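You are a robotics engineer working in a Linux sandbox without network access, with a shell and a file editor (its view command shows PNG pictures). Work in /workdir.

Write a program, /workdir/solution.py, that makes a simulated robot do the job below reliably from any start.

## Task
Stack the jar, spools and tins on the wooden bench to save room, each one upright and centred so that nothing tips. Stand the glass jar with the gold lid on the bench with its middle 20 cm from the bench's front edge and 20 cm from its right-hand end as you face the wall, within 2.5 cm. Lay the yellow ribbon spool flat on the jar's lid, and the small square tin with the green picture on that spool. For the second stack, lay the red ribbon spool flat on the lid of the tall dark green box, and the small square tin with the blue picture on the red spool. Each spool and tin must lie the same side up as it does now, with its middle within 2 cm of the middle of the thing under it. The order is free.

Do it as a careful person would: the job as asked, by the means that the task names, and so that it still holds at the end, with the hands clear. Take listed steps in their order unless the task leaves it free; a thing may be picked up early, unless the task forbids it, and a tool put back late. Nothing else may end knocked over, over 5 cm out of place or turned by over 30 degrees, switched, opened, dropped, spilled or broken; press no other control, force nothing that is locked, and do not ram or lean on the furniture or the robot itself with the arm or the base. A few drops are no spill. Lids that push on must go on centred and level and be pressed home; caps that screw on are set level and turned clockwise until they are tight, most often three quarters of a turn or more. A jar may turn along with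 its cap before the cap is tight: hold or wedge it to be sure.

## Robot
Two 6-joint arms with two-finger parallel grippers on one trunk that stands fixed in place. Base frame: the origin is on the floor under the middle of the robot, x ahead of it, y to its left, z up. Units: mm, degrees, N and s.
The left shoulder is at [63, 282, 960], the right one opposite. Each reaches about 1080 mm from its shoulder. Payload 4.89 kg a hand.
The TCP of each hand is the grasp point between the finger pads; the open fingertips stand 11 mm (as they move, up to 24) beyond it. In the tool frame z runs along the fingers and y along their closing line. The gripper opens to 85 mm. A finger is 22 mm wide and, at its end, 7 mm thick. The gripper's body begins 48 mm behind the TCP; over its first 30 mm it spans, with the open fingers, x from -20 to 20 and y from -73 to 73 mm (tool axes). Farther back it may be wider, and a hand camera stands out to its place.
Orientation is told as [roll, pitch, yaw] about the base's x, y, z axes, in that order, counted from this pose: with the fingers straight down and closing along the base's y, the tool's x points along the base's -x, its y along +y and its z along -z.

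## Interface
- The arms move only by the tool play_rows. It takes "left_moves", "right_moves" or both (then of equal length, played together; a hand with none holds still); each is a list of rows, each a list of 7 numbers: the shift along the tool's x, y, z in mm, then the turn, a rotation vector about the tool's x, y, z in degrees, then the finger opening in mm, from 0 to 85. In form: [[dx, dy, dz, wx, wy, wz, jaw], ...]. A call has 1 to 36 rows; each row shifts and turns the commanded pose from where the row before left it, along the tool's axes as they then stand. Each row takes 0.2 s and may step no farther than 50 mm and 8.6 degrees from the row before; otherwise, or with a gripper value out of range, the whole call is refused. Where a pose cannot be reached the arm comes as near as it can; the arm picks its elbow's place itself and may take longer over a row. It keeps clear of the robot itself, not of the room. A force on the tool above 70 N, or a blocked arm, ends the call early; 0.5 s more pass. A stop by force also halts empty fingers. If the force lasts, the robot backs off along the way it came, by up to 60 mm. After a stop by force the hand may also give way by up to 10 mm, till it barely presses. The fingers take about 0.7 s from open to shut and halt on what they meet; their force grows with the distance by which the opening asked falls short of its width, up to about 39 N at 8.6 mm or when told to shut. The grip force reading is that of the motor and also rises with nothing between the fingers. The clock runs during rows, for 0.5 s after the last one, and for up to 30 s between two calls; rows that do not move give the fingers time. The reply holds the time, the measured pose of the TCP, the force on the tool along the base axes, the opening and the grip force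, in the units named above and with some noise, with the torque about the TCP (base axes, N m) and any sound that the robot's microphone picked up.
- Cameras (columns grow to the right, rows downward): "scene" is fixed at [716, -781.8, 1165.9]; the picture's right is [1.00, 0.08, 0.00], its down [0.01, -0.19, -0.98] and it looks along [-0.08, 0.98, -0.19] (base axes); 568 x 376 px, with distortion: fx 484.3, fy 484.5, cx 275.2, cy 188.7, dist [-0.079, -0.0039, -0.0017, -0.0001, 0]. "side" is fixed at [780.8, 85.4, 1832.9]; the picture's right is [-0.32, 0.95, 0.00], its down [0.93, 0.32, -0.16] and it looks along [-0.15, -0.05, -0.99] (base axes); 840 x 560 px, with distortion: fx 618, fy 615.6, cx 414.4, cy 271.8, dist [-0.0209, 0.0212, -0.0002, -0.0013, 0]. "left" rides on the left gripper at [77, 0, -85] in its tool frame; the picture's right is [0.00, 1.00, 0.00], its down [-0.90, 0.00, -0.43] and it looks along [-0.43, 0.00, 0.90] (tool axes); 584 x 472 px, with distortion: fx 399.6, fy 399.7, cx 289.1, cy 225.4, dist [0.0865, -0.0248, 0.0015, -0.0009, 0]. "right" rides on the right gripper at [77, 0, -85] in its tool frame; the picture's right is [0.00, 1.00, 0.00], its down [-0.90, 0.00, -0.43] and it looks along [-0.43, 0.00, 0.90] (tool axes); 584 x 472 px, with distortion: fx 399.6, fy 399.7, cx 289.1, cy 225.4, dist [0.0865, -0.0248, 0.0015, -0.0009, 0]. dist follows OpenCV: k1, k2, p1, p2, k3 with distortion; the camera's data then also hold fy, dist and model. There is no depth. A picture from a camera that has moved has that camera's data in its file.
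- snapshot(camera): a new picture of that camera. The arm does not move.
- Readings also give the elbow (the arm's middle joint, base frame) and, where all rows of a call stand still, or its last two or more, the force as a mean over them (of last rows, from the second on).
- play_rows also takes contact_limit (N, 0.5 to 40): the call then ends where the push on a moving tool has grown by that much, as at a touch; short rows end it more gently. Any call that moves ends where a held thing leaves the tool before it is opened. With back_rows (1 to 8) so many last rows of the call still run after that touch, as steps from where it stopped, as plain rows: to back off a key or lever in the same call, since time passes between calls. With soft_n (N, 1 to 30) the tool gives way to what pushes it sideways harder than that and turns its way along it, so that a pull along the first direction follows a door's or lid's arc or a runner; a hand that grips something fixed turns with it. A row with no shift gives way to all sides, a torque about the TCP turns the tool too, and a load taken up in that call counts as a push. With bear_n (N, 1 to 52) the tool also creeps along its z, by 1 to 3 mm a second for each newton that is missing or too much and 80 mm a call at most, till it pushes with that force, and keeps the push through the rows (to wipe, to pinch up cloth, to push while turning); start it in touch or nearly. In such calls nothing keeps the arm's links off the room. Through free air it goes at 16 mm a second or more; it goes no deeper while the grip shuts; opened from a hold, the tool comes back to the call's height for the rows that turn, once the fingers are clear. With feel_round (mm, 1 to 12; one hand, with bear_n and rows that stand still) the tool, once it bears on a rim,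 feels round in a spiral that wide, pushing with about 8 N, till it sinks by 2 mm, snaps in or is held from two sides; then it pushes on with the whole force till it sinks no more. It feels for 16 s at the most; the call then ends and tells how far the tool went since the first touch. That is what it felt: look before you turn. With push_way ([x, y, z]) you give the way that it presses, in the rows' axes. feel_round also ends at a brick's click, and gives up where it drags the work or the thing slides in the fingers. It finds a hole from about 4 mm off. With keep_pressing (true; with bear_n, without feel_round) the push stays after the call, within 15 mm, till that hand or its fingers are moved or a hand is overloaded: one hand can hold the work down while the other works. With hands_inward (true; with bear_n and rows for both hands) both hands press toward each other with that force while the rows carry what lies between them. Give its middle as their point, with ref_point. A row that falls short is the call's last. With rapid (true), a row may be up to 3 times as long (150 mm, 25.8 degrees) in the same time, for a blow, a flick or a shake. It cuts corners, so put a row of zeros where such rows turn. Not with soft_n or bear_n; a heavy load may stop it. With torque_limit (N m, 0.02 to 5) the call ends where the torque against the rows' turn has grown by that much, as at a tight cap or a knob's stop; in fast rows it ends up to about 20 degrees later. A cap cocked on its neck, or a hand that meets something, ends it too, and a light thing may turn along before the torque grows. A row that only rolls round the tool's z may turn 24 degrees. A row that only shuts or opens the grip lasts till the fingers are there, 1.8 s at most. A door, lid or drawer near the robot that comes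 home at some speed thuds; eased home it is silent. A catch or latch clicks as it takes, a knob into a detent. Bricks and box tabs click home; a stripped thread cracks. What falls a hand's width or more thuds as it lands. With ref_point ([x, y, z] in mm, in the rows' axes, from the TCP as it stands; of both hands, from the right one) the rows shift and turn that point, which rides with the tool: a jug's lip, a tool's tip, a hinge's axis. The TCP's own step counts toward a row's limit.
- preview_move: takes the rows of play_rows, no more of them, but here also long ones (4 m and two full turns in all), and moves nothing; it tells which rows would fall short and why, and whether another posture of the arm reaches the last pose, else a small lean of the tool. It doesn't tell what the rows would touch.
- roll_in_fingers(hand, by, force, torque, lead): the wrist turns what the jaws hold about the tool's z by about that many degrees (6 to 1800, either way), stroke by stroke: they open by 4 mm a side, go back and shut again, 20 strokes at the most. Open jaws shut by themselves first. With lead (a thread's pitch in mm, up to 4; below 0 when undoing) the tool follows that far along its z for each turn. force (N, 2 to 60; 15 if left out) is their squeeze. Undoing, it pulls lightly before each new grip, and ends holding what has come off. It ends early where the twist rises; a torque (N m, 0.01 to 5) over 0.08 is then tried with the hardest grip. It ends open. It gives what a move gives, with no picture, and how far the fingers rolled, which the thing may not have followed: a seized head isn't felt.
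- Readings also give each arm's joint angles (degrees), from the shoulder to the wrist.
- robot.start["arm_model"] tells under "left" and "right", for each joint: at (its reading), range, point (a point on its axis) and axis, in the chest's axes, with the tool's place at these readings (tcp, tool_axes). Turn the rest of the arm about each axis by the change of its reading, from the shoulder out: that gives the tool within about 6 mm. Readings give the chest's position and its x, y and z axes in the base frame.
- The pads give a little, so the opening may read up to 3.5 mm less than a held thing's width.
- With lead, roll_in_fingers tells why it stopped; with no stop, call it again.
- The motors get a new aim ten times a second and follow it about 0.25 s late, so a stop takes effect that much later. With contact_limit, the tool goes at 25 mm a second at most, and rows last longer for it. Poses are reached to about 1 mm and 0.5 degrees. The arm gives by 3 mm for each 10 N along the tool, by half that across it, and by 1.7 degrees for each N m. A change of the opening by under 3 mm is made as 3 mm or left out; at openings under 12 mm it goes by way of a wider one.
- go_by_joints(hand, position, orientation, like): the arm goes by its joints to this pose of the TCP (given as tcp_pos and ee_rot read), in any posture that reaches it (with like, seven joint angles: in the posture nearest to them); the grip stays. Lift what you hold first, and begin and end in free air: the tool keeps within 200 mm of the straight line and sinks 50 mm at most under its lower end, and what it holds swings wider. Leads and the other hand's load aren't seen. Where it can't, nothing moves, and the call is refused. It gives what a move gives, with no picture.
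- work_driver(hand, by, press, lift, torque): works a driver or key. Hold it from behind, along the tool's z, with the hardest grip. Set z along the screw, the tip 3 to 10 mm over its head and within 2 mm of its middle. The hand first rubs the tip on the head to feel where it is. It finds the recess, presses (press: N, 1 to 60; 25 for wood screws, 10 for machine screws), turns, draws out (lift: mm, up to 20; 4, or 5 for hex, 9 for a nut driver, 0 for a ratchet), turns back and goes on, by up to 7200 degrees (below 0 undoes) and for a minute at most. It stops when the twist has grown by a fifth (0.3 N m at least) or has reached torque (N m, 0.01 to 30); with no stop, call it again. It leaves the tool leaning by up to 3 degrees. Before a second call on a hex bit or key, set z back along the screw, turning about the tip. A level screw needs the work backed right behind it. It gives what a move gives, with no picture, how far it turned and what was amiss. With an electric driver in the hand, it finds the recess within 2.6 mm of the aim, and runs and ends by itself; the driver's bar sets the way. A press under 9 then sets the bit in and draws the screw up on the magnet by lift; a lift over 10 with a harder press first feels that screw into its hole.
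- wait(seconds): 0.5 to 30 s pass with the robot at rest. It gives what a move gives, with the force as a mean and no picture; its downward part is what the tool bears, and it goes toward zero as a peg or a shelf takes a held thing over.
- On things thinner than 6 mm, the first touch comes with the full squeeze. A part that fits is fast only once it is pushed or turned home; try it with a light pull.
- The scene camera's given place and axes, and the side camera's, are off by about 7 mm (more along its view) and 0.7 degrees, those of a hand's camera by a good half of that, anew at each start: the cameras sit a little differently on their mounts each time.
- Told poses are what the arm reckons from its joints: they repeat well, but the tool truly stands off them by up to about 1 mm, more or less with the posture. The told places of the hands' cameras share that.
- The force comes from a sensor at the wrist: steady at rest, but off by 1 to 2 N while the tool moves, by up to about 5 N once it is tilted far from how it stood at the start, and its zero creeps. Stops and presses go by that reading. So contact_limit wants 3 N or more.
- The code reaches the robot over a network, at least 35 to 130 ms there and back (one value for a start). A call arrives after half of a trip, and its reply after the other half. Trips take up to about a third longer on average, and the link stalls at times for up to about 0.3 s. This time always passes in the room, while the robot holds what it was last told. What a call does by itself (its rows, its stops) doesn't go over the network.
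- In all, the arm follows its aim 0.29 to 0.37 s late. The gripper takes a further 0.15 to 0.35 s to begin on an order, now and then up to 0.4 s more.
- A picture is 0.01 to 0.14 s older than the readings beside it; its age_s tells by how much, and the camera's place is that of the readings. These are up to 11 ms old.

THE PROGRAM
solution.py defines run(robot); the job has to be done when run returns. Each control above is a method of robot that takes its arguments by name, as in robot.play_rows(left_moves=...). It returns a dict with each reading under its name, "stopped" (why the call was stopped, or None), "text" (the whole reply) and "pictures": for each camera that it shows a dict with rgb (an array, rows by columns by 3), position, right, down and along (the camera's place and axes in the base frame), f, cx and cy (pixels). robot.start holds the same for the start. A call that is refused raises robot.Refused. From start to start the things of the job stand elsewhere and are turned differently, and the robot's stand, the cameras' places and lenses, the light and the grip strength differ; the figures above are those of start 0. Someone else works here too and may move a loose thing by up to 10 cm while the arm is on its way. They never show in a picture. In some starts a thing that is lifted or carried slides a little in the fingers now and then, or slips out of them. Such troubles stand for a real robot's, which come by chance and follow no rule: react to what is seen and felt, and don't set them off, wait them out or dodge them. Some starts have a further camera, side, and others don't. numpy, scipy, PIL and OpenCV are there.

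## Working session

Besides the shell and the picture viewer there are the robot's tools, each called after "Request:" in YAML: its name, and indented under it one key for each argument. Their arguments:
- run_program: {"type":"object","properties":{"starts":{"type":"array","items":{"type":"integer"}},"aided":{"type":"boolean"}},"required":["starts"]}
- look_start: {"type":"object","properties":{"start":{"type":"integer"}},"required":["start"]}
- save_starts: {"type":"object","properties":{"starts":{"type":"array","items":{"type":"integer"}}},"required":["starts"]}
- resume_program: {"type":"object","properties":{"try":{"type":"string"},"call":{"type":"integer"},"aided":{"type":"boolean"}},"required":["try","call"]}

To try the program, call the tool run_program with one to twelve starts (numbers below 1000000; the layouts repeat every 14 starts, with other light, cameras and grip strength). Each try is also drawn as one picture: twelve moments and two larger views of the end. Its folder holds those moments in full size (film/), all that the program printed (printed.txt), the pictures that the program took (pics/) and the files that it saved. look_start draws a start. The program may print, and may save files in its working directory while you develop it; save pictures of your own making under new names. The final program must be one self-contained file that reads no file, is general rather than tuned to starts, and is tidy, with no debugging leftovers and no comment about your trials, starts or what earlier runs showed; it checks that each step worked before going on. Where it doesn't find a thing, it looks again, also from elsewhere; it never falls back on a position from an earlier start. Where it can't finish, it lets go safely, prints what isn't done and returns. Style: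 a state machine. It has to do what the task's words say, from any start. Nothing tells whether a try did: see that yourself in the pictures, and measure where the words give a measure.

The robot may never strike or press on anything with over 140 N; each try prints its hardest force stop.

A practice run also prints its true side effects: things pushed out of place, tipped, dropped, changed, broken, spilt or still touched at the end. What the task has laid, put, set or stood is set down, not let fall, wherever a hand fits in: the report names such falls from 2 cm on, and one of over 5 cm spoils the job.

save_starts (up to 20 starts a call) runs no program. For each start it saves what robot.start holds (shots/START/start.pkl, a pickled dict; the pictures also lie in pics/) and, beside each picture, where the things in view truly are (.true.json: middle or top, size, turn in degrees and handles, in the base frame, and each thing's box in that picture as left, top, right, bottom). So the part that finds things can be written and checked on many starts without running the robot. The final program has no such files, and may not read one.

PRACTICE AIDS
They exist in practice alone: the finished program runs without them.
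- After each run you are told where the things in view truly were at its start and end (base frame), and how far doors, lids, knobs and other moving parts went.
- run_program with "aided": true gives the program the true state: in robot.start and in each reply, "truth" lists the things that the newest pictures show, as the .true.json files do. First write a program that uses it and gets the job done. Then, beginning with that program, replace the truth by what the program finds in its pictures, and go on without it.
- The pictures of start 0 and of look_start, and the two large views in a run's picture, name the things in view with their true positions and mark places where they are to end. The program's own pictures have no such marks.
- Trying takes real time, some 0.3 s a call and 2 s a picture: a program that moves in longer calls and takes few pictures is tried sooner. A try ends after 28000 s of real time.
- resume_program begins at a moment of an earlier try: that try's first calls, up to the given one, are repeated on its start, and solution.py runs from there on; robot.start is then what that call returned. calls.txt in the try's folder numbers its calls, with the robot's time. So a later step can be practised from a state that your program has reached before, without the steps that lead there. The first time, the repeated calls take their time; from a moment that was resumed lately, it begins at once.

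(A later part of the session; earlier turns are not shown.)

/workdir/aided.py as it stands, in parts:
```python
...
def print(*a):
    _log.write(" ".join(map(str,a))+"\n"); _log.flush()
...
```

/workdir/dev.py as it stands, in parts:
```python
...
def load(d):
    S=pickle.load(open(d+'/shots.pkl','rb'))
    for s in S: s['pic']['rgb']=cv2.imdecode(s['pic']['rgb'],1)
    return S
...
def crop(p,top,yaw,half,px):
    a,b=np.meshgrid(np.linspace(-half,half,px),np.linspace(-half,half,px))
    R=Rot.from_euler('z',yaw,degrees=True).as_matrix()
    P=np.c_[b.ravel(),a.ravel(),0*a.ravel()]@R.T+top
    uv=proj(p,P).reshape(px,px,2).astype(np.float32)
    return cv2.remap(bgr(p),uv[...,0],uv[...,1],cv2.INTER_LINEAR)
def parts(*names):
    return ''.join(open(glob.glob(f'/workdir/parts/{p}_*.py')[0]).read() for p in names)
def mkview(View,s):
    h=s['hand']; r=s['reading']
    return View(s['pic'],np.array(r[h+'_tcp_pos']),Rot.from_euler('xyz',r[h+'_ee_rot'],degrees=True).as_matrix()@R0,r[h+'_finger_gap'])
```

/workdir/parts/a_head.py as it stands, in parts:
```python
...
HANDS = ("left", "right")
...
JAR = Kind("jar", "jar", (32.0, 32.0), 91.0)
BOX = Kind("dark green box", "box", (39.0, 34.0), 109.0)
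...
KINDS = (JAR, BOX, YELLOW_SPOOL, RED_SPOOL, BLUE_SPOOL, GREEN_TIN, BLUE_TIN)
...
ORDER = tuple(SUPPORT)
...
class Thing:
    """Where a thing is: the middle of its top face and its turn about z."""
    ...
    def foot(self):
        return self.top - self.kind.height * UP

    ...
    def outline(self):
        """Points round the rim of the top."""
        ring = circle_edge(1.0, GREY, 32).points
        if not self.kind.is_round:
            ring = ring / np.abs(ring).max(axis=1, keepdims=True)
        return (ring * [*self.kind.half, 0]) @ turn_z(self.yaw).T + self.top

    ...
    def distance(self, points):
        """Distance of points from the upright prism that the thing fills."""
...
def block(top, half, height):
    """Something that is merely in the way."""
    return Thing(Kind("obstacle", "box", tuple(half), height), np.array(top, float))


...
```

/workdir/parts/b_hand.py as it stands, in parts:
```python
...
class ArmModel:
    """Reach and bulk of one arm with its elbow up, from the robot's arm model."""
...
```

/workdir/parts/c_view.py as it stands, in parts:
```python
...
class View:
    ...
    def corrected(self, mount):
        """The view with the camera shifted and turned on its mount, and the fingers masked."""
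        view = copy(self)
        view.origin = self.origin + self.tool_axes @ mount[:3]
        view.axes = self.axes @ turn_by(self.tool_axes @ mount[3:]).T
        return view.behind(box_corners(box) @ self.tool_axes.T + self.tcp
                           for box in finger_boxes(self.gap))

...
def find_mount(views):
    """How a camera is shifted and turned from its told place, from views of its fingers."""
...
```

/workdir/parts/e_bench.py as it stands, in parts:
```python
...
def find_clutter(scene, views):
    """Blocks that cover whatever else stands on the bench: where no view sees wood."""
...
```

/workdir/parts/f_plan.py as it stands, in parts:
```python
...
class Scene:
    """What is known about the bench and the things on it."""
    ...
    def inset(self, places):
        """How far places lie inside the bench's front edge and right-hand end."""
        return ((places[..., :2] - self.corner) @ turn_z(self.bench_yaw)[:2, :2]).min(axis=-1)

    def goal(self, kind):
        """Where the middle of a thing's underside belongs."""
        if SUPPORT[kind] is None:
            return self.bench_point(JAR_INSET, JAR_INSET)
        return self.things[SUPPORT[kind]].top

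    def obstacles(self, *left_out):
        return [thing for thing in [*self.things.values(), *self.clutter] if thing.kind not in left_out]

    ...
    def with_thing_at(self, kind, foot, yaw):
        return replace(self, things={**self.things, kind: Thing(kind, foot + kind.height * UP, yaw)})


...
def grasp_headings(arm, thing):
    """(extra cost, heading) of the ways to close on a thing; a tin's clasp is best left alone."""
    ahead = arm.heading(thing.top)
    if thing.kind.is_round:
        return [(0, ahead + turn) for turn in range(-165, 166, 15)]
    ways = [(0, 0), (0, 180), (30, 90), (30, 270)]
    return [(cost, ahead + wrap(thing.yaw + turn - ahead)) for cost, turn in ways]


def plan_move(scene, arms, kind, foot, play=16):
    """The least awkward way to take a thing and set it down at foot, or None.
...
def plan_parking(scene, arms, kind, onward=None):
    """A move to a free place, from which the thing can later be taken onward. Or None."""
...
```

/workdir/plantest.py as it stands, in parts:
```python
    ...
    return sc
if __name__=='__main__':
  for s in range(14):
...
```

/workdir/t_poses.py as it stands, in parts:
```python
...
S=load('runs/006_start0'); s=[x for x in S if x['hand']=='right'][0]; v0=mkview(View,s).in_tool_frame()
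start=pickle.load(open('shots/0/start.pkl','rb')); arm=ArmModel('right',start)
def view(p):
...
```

```bash
cd /workdir && cat plantest.py | head -30; cat > t_mc.py <<'EOF'
from dev import *
import sys,time
from multiprocessing import Pool
exec(parts(*'abcdef'))
def scene_of(d):
    S=load(d); sv=[s for s in S if s['tag'].startswith('survey')][:6]
    raw={h:[mkview(View,s) for s in sv if s['hand']==h] for h in HANDS}
    V=[v.corrected(m) for h in HANDS for m in [find_mount(raw[h])] for v in raw[h]]
    T=[s for s in S if not s['tag'].startswith('survey')][0]['things']
    things={k:Thing(k,np.array([*T[k.name][0][:2],850+k.height]),T[k.name][1]) for k in KINDS}
    sc=Scene(850.,things[BOX].xy-[254,600],0.,things); sc.clutter=find_clutter(sc,V)
    return sc
def pack(sc): return (sc.corner,{k.name:(t.top,t.yaw) for k,t in sc.things.items()},[(b.top,b.kind.half,b.kind.height) for b in sc.clutter])
if __name__=='__main__':
    D=sorted(glob.glob('runs/007*')+glob.glob('runs/009*'),key=lambda d:int(d.split('start')[1])%14)
    pickle.dump([pack(scene_of(d)) for d in D],open('scenes.pkl','wb')); print(len(D))
EOF
python3 t_mc.py; cat > t_mc2.py <<'EOF'
from dev import *
import sys,time
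from multiprocessing import Pool
exec(parts(*'abcdef'))
start=pickle.load(open('shots/0/start.pkl','rb')); arms={h:ArmModel(h,start) for h in HANDS}
P=pickle.load(open('scenes.pkl','rb'))
def scene(i):
    c,T,B=P[i]; return Scene(850.,c.copy(),0.,{k:Thing(k,T[k.name][0].copy(),T[k.name][1]) for k in KINDS},[block(*b) for b in B])
def one(seed):
    rng=np.random.default_rng(seed); i=seed%14; sc=scene(i); kind=ORDER[(seed//14)%5]
    for k in ORDER[:ORDER.index(kind)]: sc=sc.with_thing_at(k,sc.goal(k),0.)
    t0=sc.things[kind]
    for _ in range(100):
        a=rng.uniform(0,6.28); t=Thing(kind,t0.top+rng.uniform(50,100)*np.array([np.cos(a),np.sin(a),0]),t0.yaw+rng.uniform(-30,30))
        pts=t.outline(); pts[:,2]=851
        gap=min(o.distance(pts).min() for o in sc.obstacles(kind) if o.foot[2]<855)
        if gap>GAP and sc.inset(pts).min()>5: break
    sc.things[kind]=t; tm=time.time()
    m=plan_move(sc,arms,kind,sc.goal(kind)); how='direct'
    if not m: m=plan_move(replace(sc,clutter=[]),arms,kind,sc.goal(kind),9); how='tight'
    if not m: m=plan_parking(sc,arms,kind,sc.goal(kind)); how='park'
    if not m: how='NONE'
    return i,kind.name,how,t.top[:2].round(),round(t.yaw%360),round(gap),round(time.time()-tm,1),m and round(m.cost)
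GAP=float(sys.argv[1])
if __name__=='__main__':
    cv2.setNumThreads(1)
    with Pool(2) as p: R=p.map(one,range(int(sys.argv[2])))
    print(sorted(Counter((r[1],r[2]) for r in R).items()))
    for r in R:
        if r[2]!='direct': print(r)
EOF
time python3 t_mc2.py 5 420
```

```text
import pickle, json, sys, time
exec(''.join(open(f'parts/{p}.py').read() for p in ('a_head','b_hand','e_plan')))
RED={0:(662,183),1:(876,401),2:(715,495),3:(854,368),4:(772,123),5:(672,170),6:(712,194),7:(702,173),8:(844,3),9:(683,93),10:(705,180),11:(662,183),12:(726,214),13:(730,109)}
def true_scene(s):
    th={}
    for c in ('scene','left','right','side'):
        try:
            for t in json.load(open(f'shots/{s}/pics/000_{c}.true.json'))['things']:
                if 'centre' in t: th[(t['name'],tuple(t['centre']))]=t
        except FileNotFoundError: pass
    sc=Scene(level=850.)
    box=[t for t in th.values() if t['name']=='candle box lid'][0]['centre']
    sc.corner=np.array([box[0]-250,box[1]-600.])
    for t in th.values():
        c=t['centre']; k=None
        if t['name']=='tack jar': k=JAR
        if t['name']=='candle box lid': k=BOX
        if t['name']=='pill box': k=GREEN_TIN if t['size'][0]>51 else BLUE_TIN
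        if t['name']=='ribbon spool':
            k=RED_SPOOL if norm(np.array(c[:2])-RED[s%14])<3 else BLUE_SPOOL if norm(np.array(c[:2])-sc.corner-[100,830])<3 else YELLOW_SPOOL
        if k: sc.things[k]=Thing(k,np.array([c[0],c[1],850+k.height]),t['yaw'])
    return sc
if __name__=='__main__':
  for s in range(14):
    d=pickle.load(open(f'shots/{s}/start.pkl','rb')); arms={h:ArmModel(h,d) for h in HANDS}
    sc=true_scene(s); out=[]; t0=time.time()
    for k in SUPPORT:
        g=sc.goal(k); m=plan_move(sc,arms,k,g)
        if m:
            room=clearance(arms[m.hand],m.grasp,hand_points(m.opening),sc.obstacles(k))
14
[(('blue tin', 'direct'), 84), (('green tin', 'NONE'), 2), (('green tin', 'direct'), 82), (('jar', 'direct'), 84), (('red spool', 'direct'), 84), (('yellow spool', 'direct'), 84)]
(6, 'green tin', 'NONE', array([ 936., -176.]), 253, 20, 1.9, None)
(12, 'green tin', 'NONE', array([ 874., -174.]), 291, 17, 2.1, None)
real	1m11.379s
user	2m17.699s
sys	0m0.109s
```

```bash
cd /workdir && cat > t_mc3.py <<'EOF'
# landings next to the support
from dev import *
import sys,time
from multiprocessing import Pool
src=parts(*'abcdef')
if 'any' in sys.argv: src=src.replace("ways = [(0, 0), (0, 180), (30, 90), (30, 270)]","ways = [(0, 0), (0, 180), (30, 90), (30, 270)]+[(70,t) for t in range(0,360,15) if t%90]")
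exec(src)
start=pickle.load(open('shots/0/start.pkl','rb')); arms={h:ArmModel(h,start) for h in HANDS}
P=pickle.load(open('scenes.pkl','rb'))
def scene(i):
    c,T,B=P[i]; return Scene(850.,c.copy(),0.,{k:Thing(k,T[k.name][0].copy(),T[k.name][1]) for k in KINDS},[block(*b) for b in B])
def one(seed):
    rng=np.random.default_rng(seed); i=seed%14; sc=scene(i); kind=ORDER[1+(seed//14)%4]
    for k in ORDER[:ORDER.index(kind)]: sc=sc.with_thing_at(k,sc.goal(k),0.)
    t0=sc.things[kind]; base=sc.things[JAR if kind in ORDER[:3] else BOX]; a0=np.arctan2(*(t0.xy-base.xy)[::-1])
    for _ in range(1000):
        a=a0+rng.normal()*0.5; t=Thing(kind,np.array([*(base.xy+rng.uniform(50,100)*np.array([np.cos(a),np.sin(a)])),t0.top[2]]),rng.uniform(0,360))
        pts=t.outline(); pts[:,2]=851
        gap=min(o.distance(pts).min() for o in sc.obstacles(kind) if o.foot[2]<855)
        if 0<gap and base.distance(pts).min()<25: break
    sc.things[kind]=t; tm=time.time()
    m=plan_move(sc,arms,kind,sc.goal(kind)); how='direct'
    if not m: m=plan_move(replace(sc,clutter=[]),arms,kind,sc.goal(kind),9); how='tight'
    if not m: m=plan_parking(sc,arms,kind,sc.goal(kind)); how='park'
    if not m: how='NONE'
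    return i,kind.name,how,(t.xy-base.xy).round(),round(t.yaw%360),round(gap),round(time.time()-tm,1),m and round(m.cost)
if __name__=='__main__':
    cv2.setNumThreads(1)
    with Pool(2) as p: R=p.map(one,range(int(sys.argv[1])))
    print(sorted(Counter((r[1],r[2]) for r in R).items()))
    for r in [r for r in R if r[2]=='NONE'][:12]: print(r)
EOF
python3 t_mc3.py 224; python3 t_mc3.py 224 any; python3 -c "
import pickle; s=pickle.load(open('/workdir/shots/0/start.pkl','rb')); print(s['arm_model']['left']['range'])"
```

```text
[(('blue tin', 'NONE'), 3), (('blue tin', 'direct'), 50), (('blue tin', 'tight'), 3), (('green tin', 'NONE'), 20), (('green tin', 'direct'), 35), (('green tin', 'tight'), 1), (('red spool', 'direct'), 52), (('red spool', 'tight'), 4), (('yellow spool', 'direct'), 56)]
(0, 'green tin', 'NONE', array([80., 17.]), 197, 24, 2.0, None)
(2, 'green tin', 'NONE', array([26., 67.]), 34, 4, 2.2, None)
(5, 'green tin', 'NONE', array([26., 60.]), 259, 6, 2.3, None)
(6, 'green tin', 'NONE', array([26., 68.]), 44, 9, 1.9, None)
(8, 'green tin', 'NONE', array([47., 37.]), 32, 2, 2.1, None)
(12, 'green tin', 'NONE', array([46., 41.]), 24, 1, 2.2, None)
(8, 'green tin', 'NONE', array([47., 50.]), 205, 6, 2.1, None)
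(9, 'green tin', 'NONE', array([59., 35.]), 37, 10, 2.0, None)
(10, 'green tin', 'NONE', array([48., 63.]), 81, 14, 2.2, None)
(12, 'green tin', 'NONE', array([25., 66.]), 338, 13, 2.2, None)
(2, 'green tin', 'NONE', array([-7., 73.]), 156, 8, 2.4, None)
(7, 'green tin', 'NONE', array([58., 48.]), 130, 19, 2.2, None)
[(('blue tin', 'NONE'), 1), (('blue tin', 'direct'), 52), (('blue tin', 'tight'), 3), (('green tin', 'NONE'), 6), (('green tin', 'direct'), 50), (('red spool', 'direct'), 52), (('red spool', 'tight'), 4), (('yellow spool', 'direct'), 56)]
(0, 'green tin', 'NONE', array([80., 17.]), 197, 24, 6.2, None)
(8, 'green tin', 'NONE', array([47., 37.]), 32, 2, 8.8, None)
(12, 'green tin', 'NONE', array([46., 41.]), 24, 1, 6.3, None)
(8, 'green tin', 'NONE', array([47., 50.]), 205, 6, 8.8, None)
(9, 'green tin', 'NONE', array([59., 35.]), 37, 10, 7.2, None)
(10, 'green tin', 'NONE', array([48., 63.]), 81, 14, 7.1, None)
(12, 'blue tin', 'NONE', array([74., 42.]), 339, 4, 4.6, None)
[[-170.0, 170.0], [-95.0, 112.0], [0.0, 0.0], [2.0, 164.0], [-66.0, 273.0], [-170.0, 170.0], [-175.0, 175.0]]
```

```bash
cd /workdir && python3 - <<'EOF'
from dev import *
S=load('runs/005_start13')
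for i,s in enumerate(S):
    if s['truth']['jar']['tilt']>5: print(i,s['tag'],s['truth']['jar'])
EOF
grep -n -i -B2 -A6 "left the tool" runs/005_start13/printed.txt | cut -c1-250 | head -30
```

```text
10 support jar {'name': 'tack jar', 'centre': [852.0, -85.0, 881.0], 'size': [64.0, 64.0, 88.0], 'yaw': 85.0, 'tilt': 90, 'foot_top_z': [844.0, 919.0]}
11 lost {'name': 'tack jar', 'centre': [853.0, -87.0, 881.0], 'size': [64.0, 64.0, 88.0], 'yaw': 88.0, 'tilt': 91, 'foot_top_z': [841.0, 921.0]}
12 lost {'name': 'tack jar', 'centre': [853.0, -87.0, 881.0], 'size': [64.0, 64.0, 88.0], 'yaw': 88.0, 'tilt': 91, 'foot_top_z': [841.0, 921.0]}
13 lost {'name': 'tack jar', 'centre': [853.0, -87.0, 881.0], 'size': [64.0, 64.0, 88.0], 'yaw': 88.0, 'tilt': 91, 'foot_top_z': [841.0, 921.0]}
14 far jar {'name': 'tack jar', 'centre': [853.0, -87.0, 881.0], 'size': [64.0, 64.0, 88.0], 'yaw': 88.0, 'tilt': 91, 'foot_top_z': [841.0, 921.0]}
15 near jar {'name': 'tack jar', 'centre': [853.0, -87.0, 881.0], 'size': [64.0, 64.0, 88.0], 'yaw': 88.0, 'tilt': 91, 'foot_top_z': [841.0, 921.0]}
16 at jar {'name': 'tack jar', 'centre': [853.0, -87.0, 881.0], 'size': [64.0, 64.0, 88.0], 'yaw': 88.0, 'tilt': 91, 'foot_top_z': [841.0, 921.0]}
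17 lifted jar {'name': 'tack jar', 'centre': [849.0, -87.0, 896.0], 'size': [64.0, 64.0, 88.0], 'yaw': 96.0, 'tilt': 91, 'foot_top_z': [856.0, 936.0]}
18 support jar {'name': 'tack jar', 'centre': [816.0, -330.0, 934.0], 'size': [64.0, 64.0, 88.0], 'yaw': 77.0, 'tilt': 91, 'foot_top_z': [895.0, 974.0]}
19 over jar {'name': 'tack jar', 'centre': [820.0, -330.0, 903.0], 'size': [64.0, 64.0, 88.0], 'yaw': 77.0, 'tilt': 90, 'foot_top_z': [863.0, 942.0]}
20 opened jar {'name': 'tack jar', 'centre': [820.0, -330.0, 881.0], 'size': [64.0, 64.0, 88.0], 'yaw': 78.0, 'tilt': 91, 'foot_top_z': [841.0, 921.0]}
21 placed jar {'name': 'tack jar', 'centre': [820.0, -330.0, 881.0], 'size': [64.0, 64.0, 88.0], 'yaw': 78.0, 'tilt': 91, 'foot_top_z': [841.0, 921.0]}
22 far yellow spool {'name': 'tack jar', 'centre': [820.0, -330.0, 881.0], 'size': [64.0, 64.0, 88.0], 'yaw': 78.0, 'tilt': 91, 'foot_top_z': [841.0, 921.0]}
23 near yellow spool {'name': 'tack jar', 'centre': [820.0, -330.0, 881.0], 'size': [64.0, 64.0, 88.0], 'yaw': 78.0, 'tilt': 91, 'foot_top_z': [841.0, 921.0]}
24 at yellow spool {'name': 'tack jar', 'centre': [820.0, -330.0, 881.0], 'size': [64.0, 64.0, 88.0], 'yaw': 78.0, 'tilt': 91, 'foot_top_z': [841.0, 921.0]}
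25 lifted yellow spool {'name': 'tack jar', 'centre': [820.0, -330.0, 881.0], 'size': [64.0, 64.0, 88.0], 'yaw': 78.0, 'tilt': 91, 'foot_top_z': [841.0, 921.0]}
26 support yellow spool {'name': 'tack jar', 'centre': [820.0, -330.0, 881.0], 'size': [64.0, 64.0, 88.0], 'yaw': 78.0, 'tilt': 91, 'foot_top_z': [841.0, 921.0]}
27 over yellow spool {'name': 'tack jar', 'centre': [820.0, -330.0, 881.0], 'size': [64.0, 64.0, 88.0], 'yaw': 78.0, 'tilt': 91, 'foot_top_z': [841.0, 921.0]}
28 opened yellow spool {'name': 'tack jar', 'centre': [820.0, -330.0, 881.0], 'size': [64.0, 64.0, 88.0], 'yaw': 78.0, 'tilt': 91, 'foot_top_z': [841.0, 921.0]}
29 placed yellow spool {'name': 'tack jar', 'centre': [820.0, -330.0, 881.0], 'size': [64.0, 64.0, 88.0], 'yaw': 78.0, 'tilt': 91, 'foot_top_z': [841.0, 921.0]}
30 far red spool {'name': 'tack jar', 'centre': [820.0, -330.0, 881.0], 'size': [64.0, 64.0, 88.0], 'yaw': 78.0, 'tilt': 91, 'foot_top_z': [841.0, 921.0]}
31 near red spool {'name': 'tack jar', 'centre': [820.0, -330.0, 881.0], 'size': [64.0, 64.0, 88.0], 'yaw': 78.0, 'tilt': 91, 'foot_top_z': [841.0, 921.0]}
32 at red spool {'name': 'tack jar', 'centre': [820.0, -330.0, 881.0], 'size': [64.0, 64.0, 88.0], 'yaw': 78.0, 'tilt': 91, 'foot_top_z': [841.0, 921.0]}
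33 lifted red spool {'name': 'tack jar', 'centre': [820.0, -330.0, 881.0], 'size': [64.0, 64.0, 88.0], 'yaw': 78.0, 'tilt': 91, 'foot_top_z': [841.0, 921.0]}
34 support red spool {'name': 'tack jar', 'centre': [820.0, -330.0, 881.0], 'size': [64.0, 64.0, 88.0], 'yaw': 78.0, 'tilt': 91, 'foot_top_z': [841.0, 921.0]}
35 over red spool {'name': 'tack jar', 'centre': [820.0, -330.0, 881.0], 'size': [64.0, 64.0, 88.0], 'yaw': 78.0, 'tilt': 91, 'foot_top_z': [841.0, 921.0]}
36 opened red spool {'name': 'tack jar', 'centre': [820.0, -330.0, 881.0], 'size': [64.0, 64.0, 88.0], 'yaw': 78.0, 'tilt': 91, 'foot_top_z': [841.0, 921.0]}
37 placed red spool {'name': 'tack jar', 'centre': [820.0, -330.0, 881.0], 'size': [64.0, 64.0, 88.0], 'yaw': 78.0, 'tilt': 91, 'foot_top_z': [841.0, 921.0]}
38 far green tin {'name': 'tack jar', 'centre': [820.0, -330.0, 881.0], 'size': [64.0, 64.0, 88.0], 'yaw': 78.0, 'tilt': 91, 'foot_top_z': [841.0, 921.0]}
39 near green tin {'name': 'tack jar', 'centre': [820.0, -330.0, 881.0], 'size': [64.0, 64.0, 88.0], 'yaw': 78.0, 'tilt': 91, 'foot_top_z': [841.0, 921.0]}
40 at green tin {'name': 'tack jar', 'centre': [820.0, -330.0, 881.0], 'size': [64.0, 64.0, 88.0], 'yaw': 78.0, 'tilt': 91, 'foot_top_z': [841.0, 921.0]}
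41 lifted green tin {'name': 'tack jar', 'centre': [820.0, -330.0, 881.0], 'size': [64.0, 64.0, 88.0], 'yaw': 78.0, 'tilt': 91, 'foot_top_z': [841.0, 921.0]}
42 support green tin {'name': 'tack jar', 'centre': [820.0, -330.0, 881.0], 'size': [64.0, 64.0, 88.0], 'yaw': 78.0, 'tilt': 91, 'foot_top_z': [841.0, 921.0]}
43 over green tin {'name': 'tack jar', 'centre': [820.0, -330.0, 881.0], 'size': [64.0, 64.0, 88.0], 'yaw': 78.0, 'tilt': 91, 'foot_top_z': [841.0, 921.0]}
44 opened green tin {'name': 'tack jar', 'centre': [820.0, -330.0, 881.0], 'size': [64.0, 64.0, 88.0], 'yaw': 78.0, 'tilt': 91, 'foot_top_z': [841.0, 921.0]}
45 placed green tin {'name': 'tack jar', 'centre': [820.0, -330.0, 881.0], 'size': [64.0, 64.0, 88.0], 'yaw': 78.0, 'tilt': 91, 'foot_top_z': [841.0, 921.0]}
46 far blue tin {'name': 'tack jar', 'centre': [820.0, -330.0, 881.0], 'size': [64.0, 64.0, 88.0], 'yaw': 78.0, 'tilt': 91, 'foot_top_z': [841.0, 921.0]}
47 near blue tin {'name': 'tack jar', 'centre': [820.0, -330.0, 881.0], 'size': [64.0, 64.0, 88.0], 'yaw': 78.0, 'tilt': 91, 'foot_top_z': [841.0, 921.0]}
48 at blue tin {'name': 'tack jar', 'centre': [820.0, -330.0, 881.0], 'size': [64.0, 64.0, 88.0], 'yaw': 78.0, 'tilt': 91, 'foot_top_z': [841.0, 921.0]}
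49 lifted blue tin {'name': 'tack jar', 'centre': [820.0, -330.0, 881.0], 'size': [64.0, 64.0, 88.0], 'yaw': 78.0, 'tilt': 91, 'foot_top_z': [841.0, 921.0]}
50 support blue tin {'name': 'tack jar', 'centre': [820.0, -330.0, 881.0], 'size': [64.0, 64.0, 88.0], 'yaw': 78.0, 'tilt': 91, 'foot_top_z': [841.0, 921.0]}
51 over blue tin {'name': 'tack jar', 'centre': [820.0, -330.0, 881.0], 'size': [64.0, 64.0, 88.0], 'yaw': 78.0, 'tilt': 91, 'foot_top_z': [841.0, 921.0]}
52 opened blue tin {'name': 'tack jar', 'centre': [820.0, -330.0, 881.0], 'size': [64.0, 64.0, 88.0], 'yaw': 78.0, 'tilt': 91, 'foot_top_z': [841.0, 921.0]}
53 placed blue tin {'name': 'tack jar', 'centre': [820.0, -330.0, 881.0], 'size': [64.0, 64.0, 88.0], 'yaw': 78.0, 'tilt': 91, 'foot_top_z': [841.0, 921.0]}
54 final {'name': 'tack jar', 'centre': [820.0, -330.0, 881.0], 'size': [64.0, 64.0, 88.0], 'yaw': 78.0, 'tilt': 91, 'foot_top_z': [841.0, 921.0]}
55 final {'name': 'tack jar', 'centre': [820.0, -330.0, 881.0], 'size': [64.0, 64.0, 88.0], 'yaw': 78.0, 'tilt': 91, 'foot_top_z': [841.0, 921.0]}
```

```bash
cd /workdir && python3 - <<'EOF'
from dev import *
S=load('runs/005_start13')
ims=[]
for i in (11,12,13,14,15,21,22,25,26,54):
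    s=S[i]; c=s['truth']['jar']['centre']; ims.append(crop(s['pic'],np.array(c),0,90,340))
cv2.imwrite('view/a.png',np.vstack([np.hstack(ims[:5]),np.hstack(ims[5:])]))
EOF
```

```text
(no output)
```

View /workdir/view/a.png

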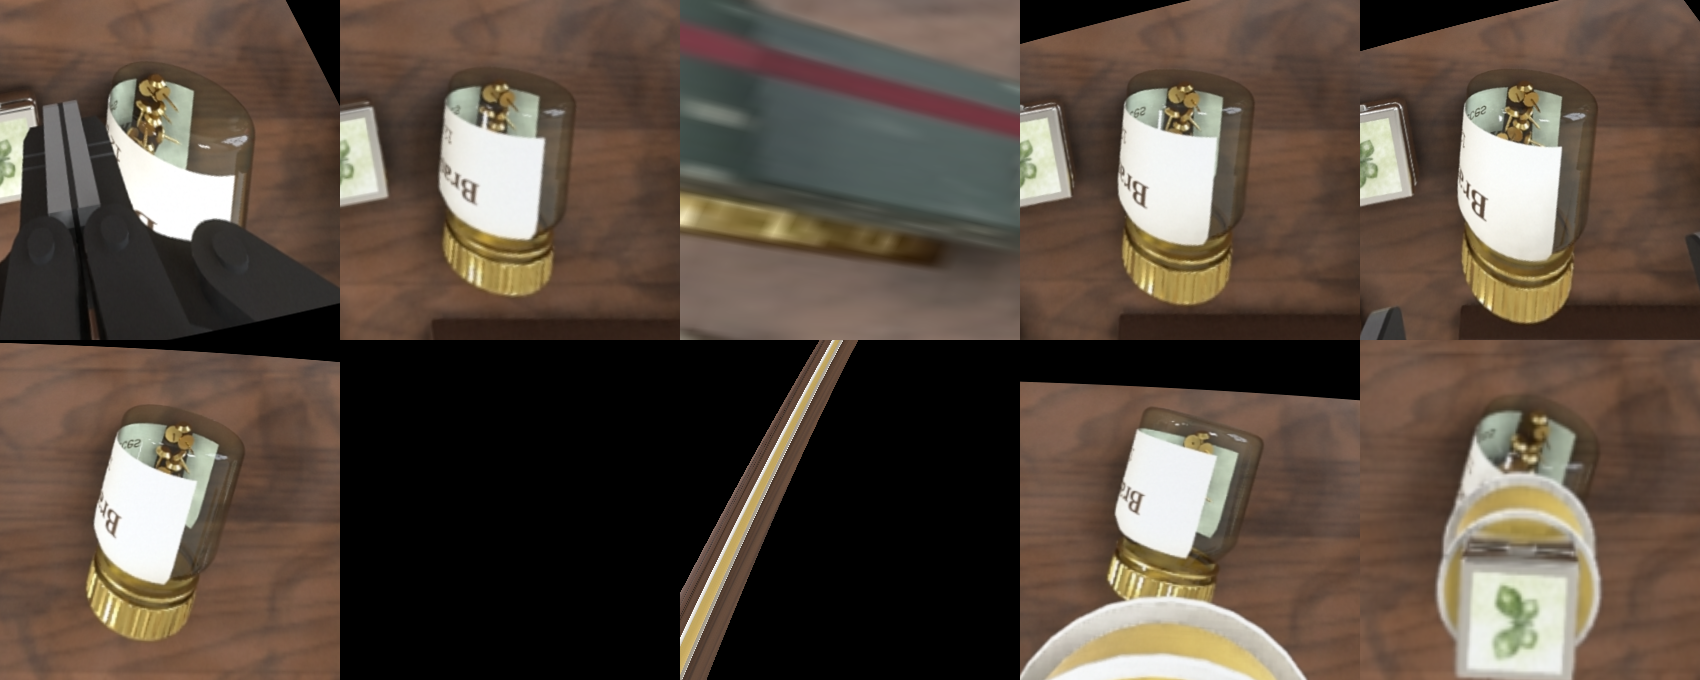

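```bash
cd /workdir; ls; wc -l parts/*.py
```

```text
aided.py
build.py
det.pkl
dev.py
devlog.py
dump.py
edit.py
head_explore.txt
mont.py
padcal.pkl
parts
pics
plantest.py
refcal.pkl
refcal.py
runs
scenes.pkl
shots
show.py
solution.py
start0
t_bench.py
t_blue.py
t_c2.py
t_cal.py
t_col.py
t_corner.py
t_corner2.py
t_det.py
t_fail.py
t_level.py
t_m1.py
t_m2.py
t_m3.py
t_mc.py
t_mc2.py
t_mc3.py
t_mount.py
t_pad.py
t_poses.py
t_reach.py
t_rep.py
t_slide.py
t_survey.py
t_z.py
view
  131 parts/a_head.py
  131 parts/b_hand.py
  202 parts/c_view.py
  186 parts/d_find.py
  129 parts/e_bench.py
  307 parts/f_plan.py
  102 parts/g_motion.py
  466 parts/h_job.py
 1654 total
```

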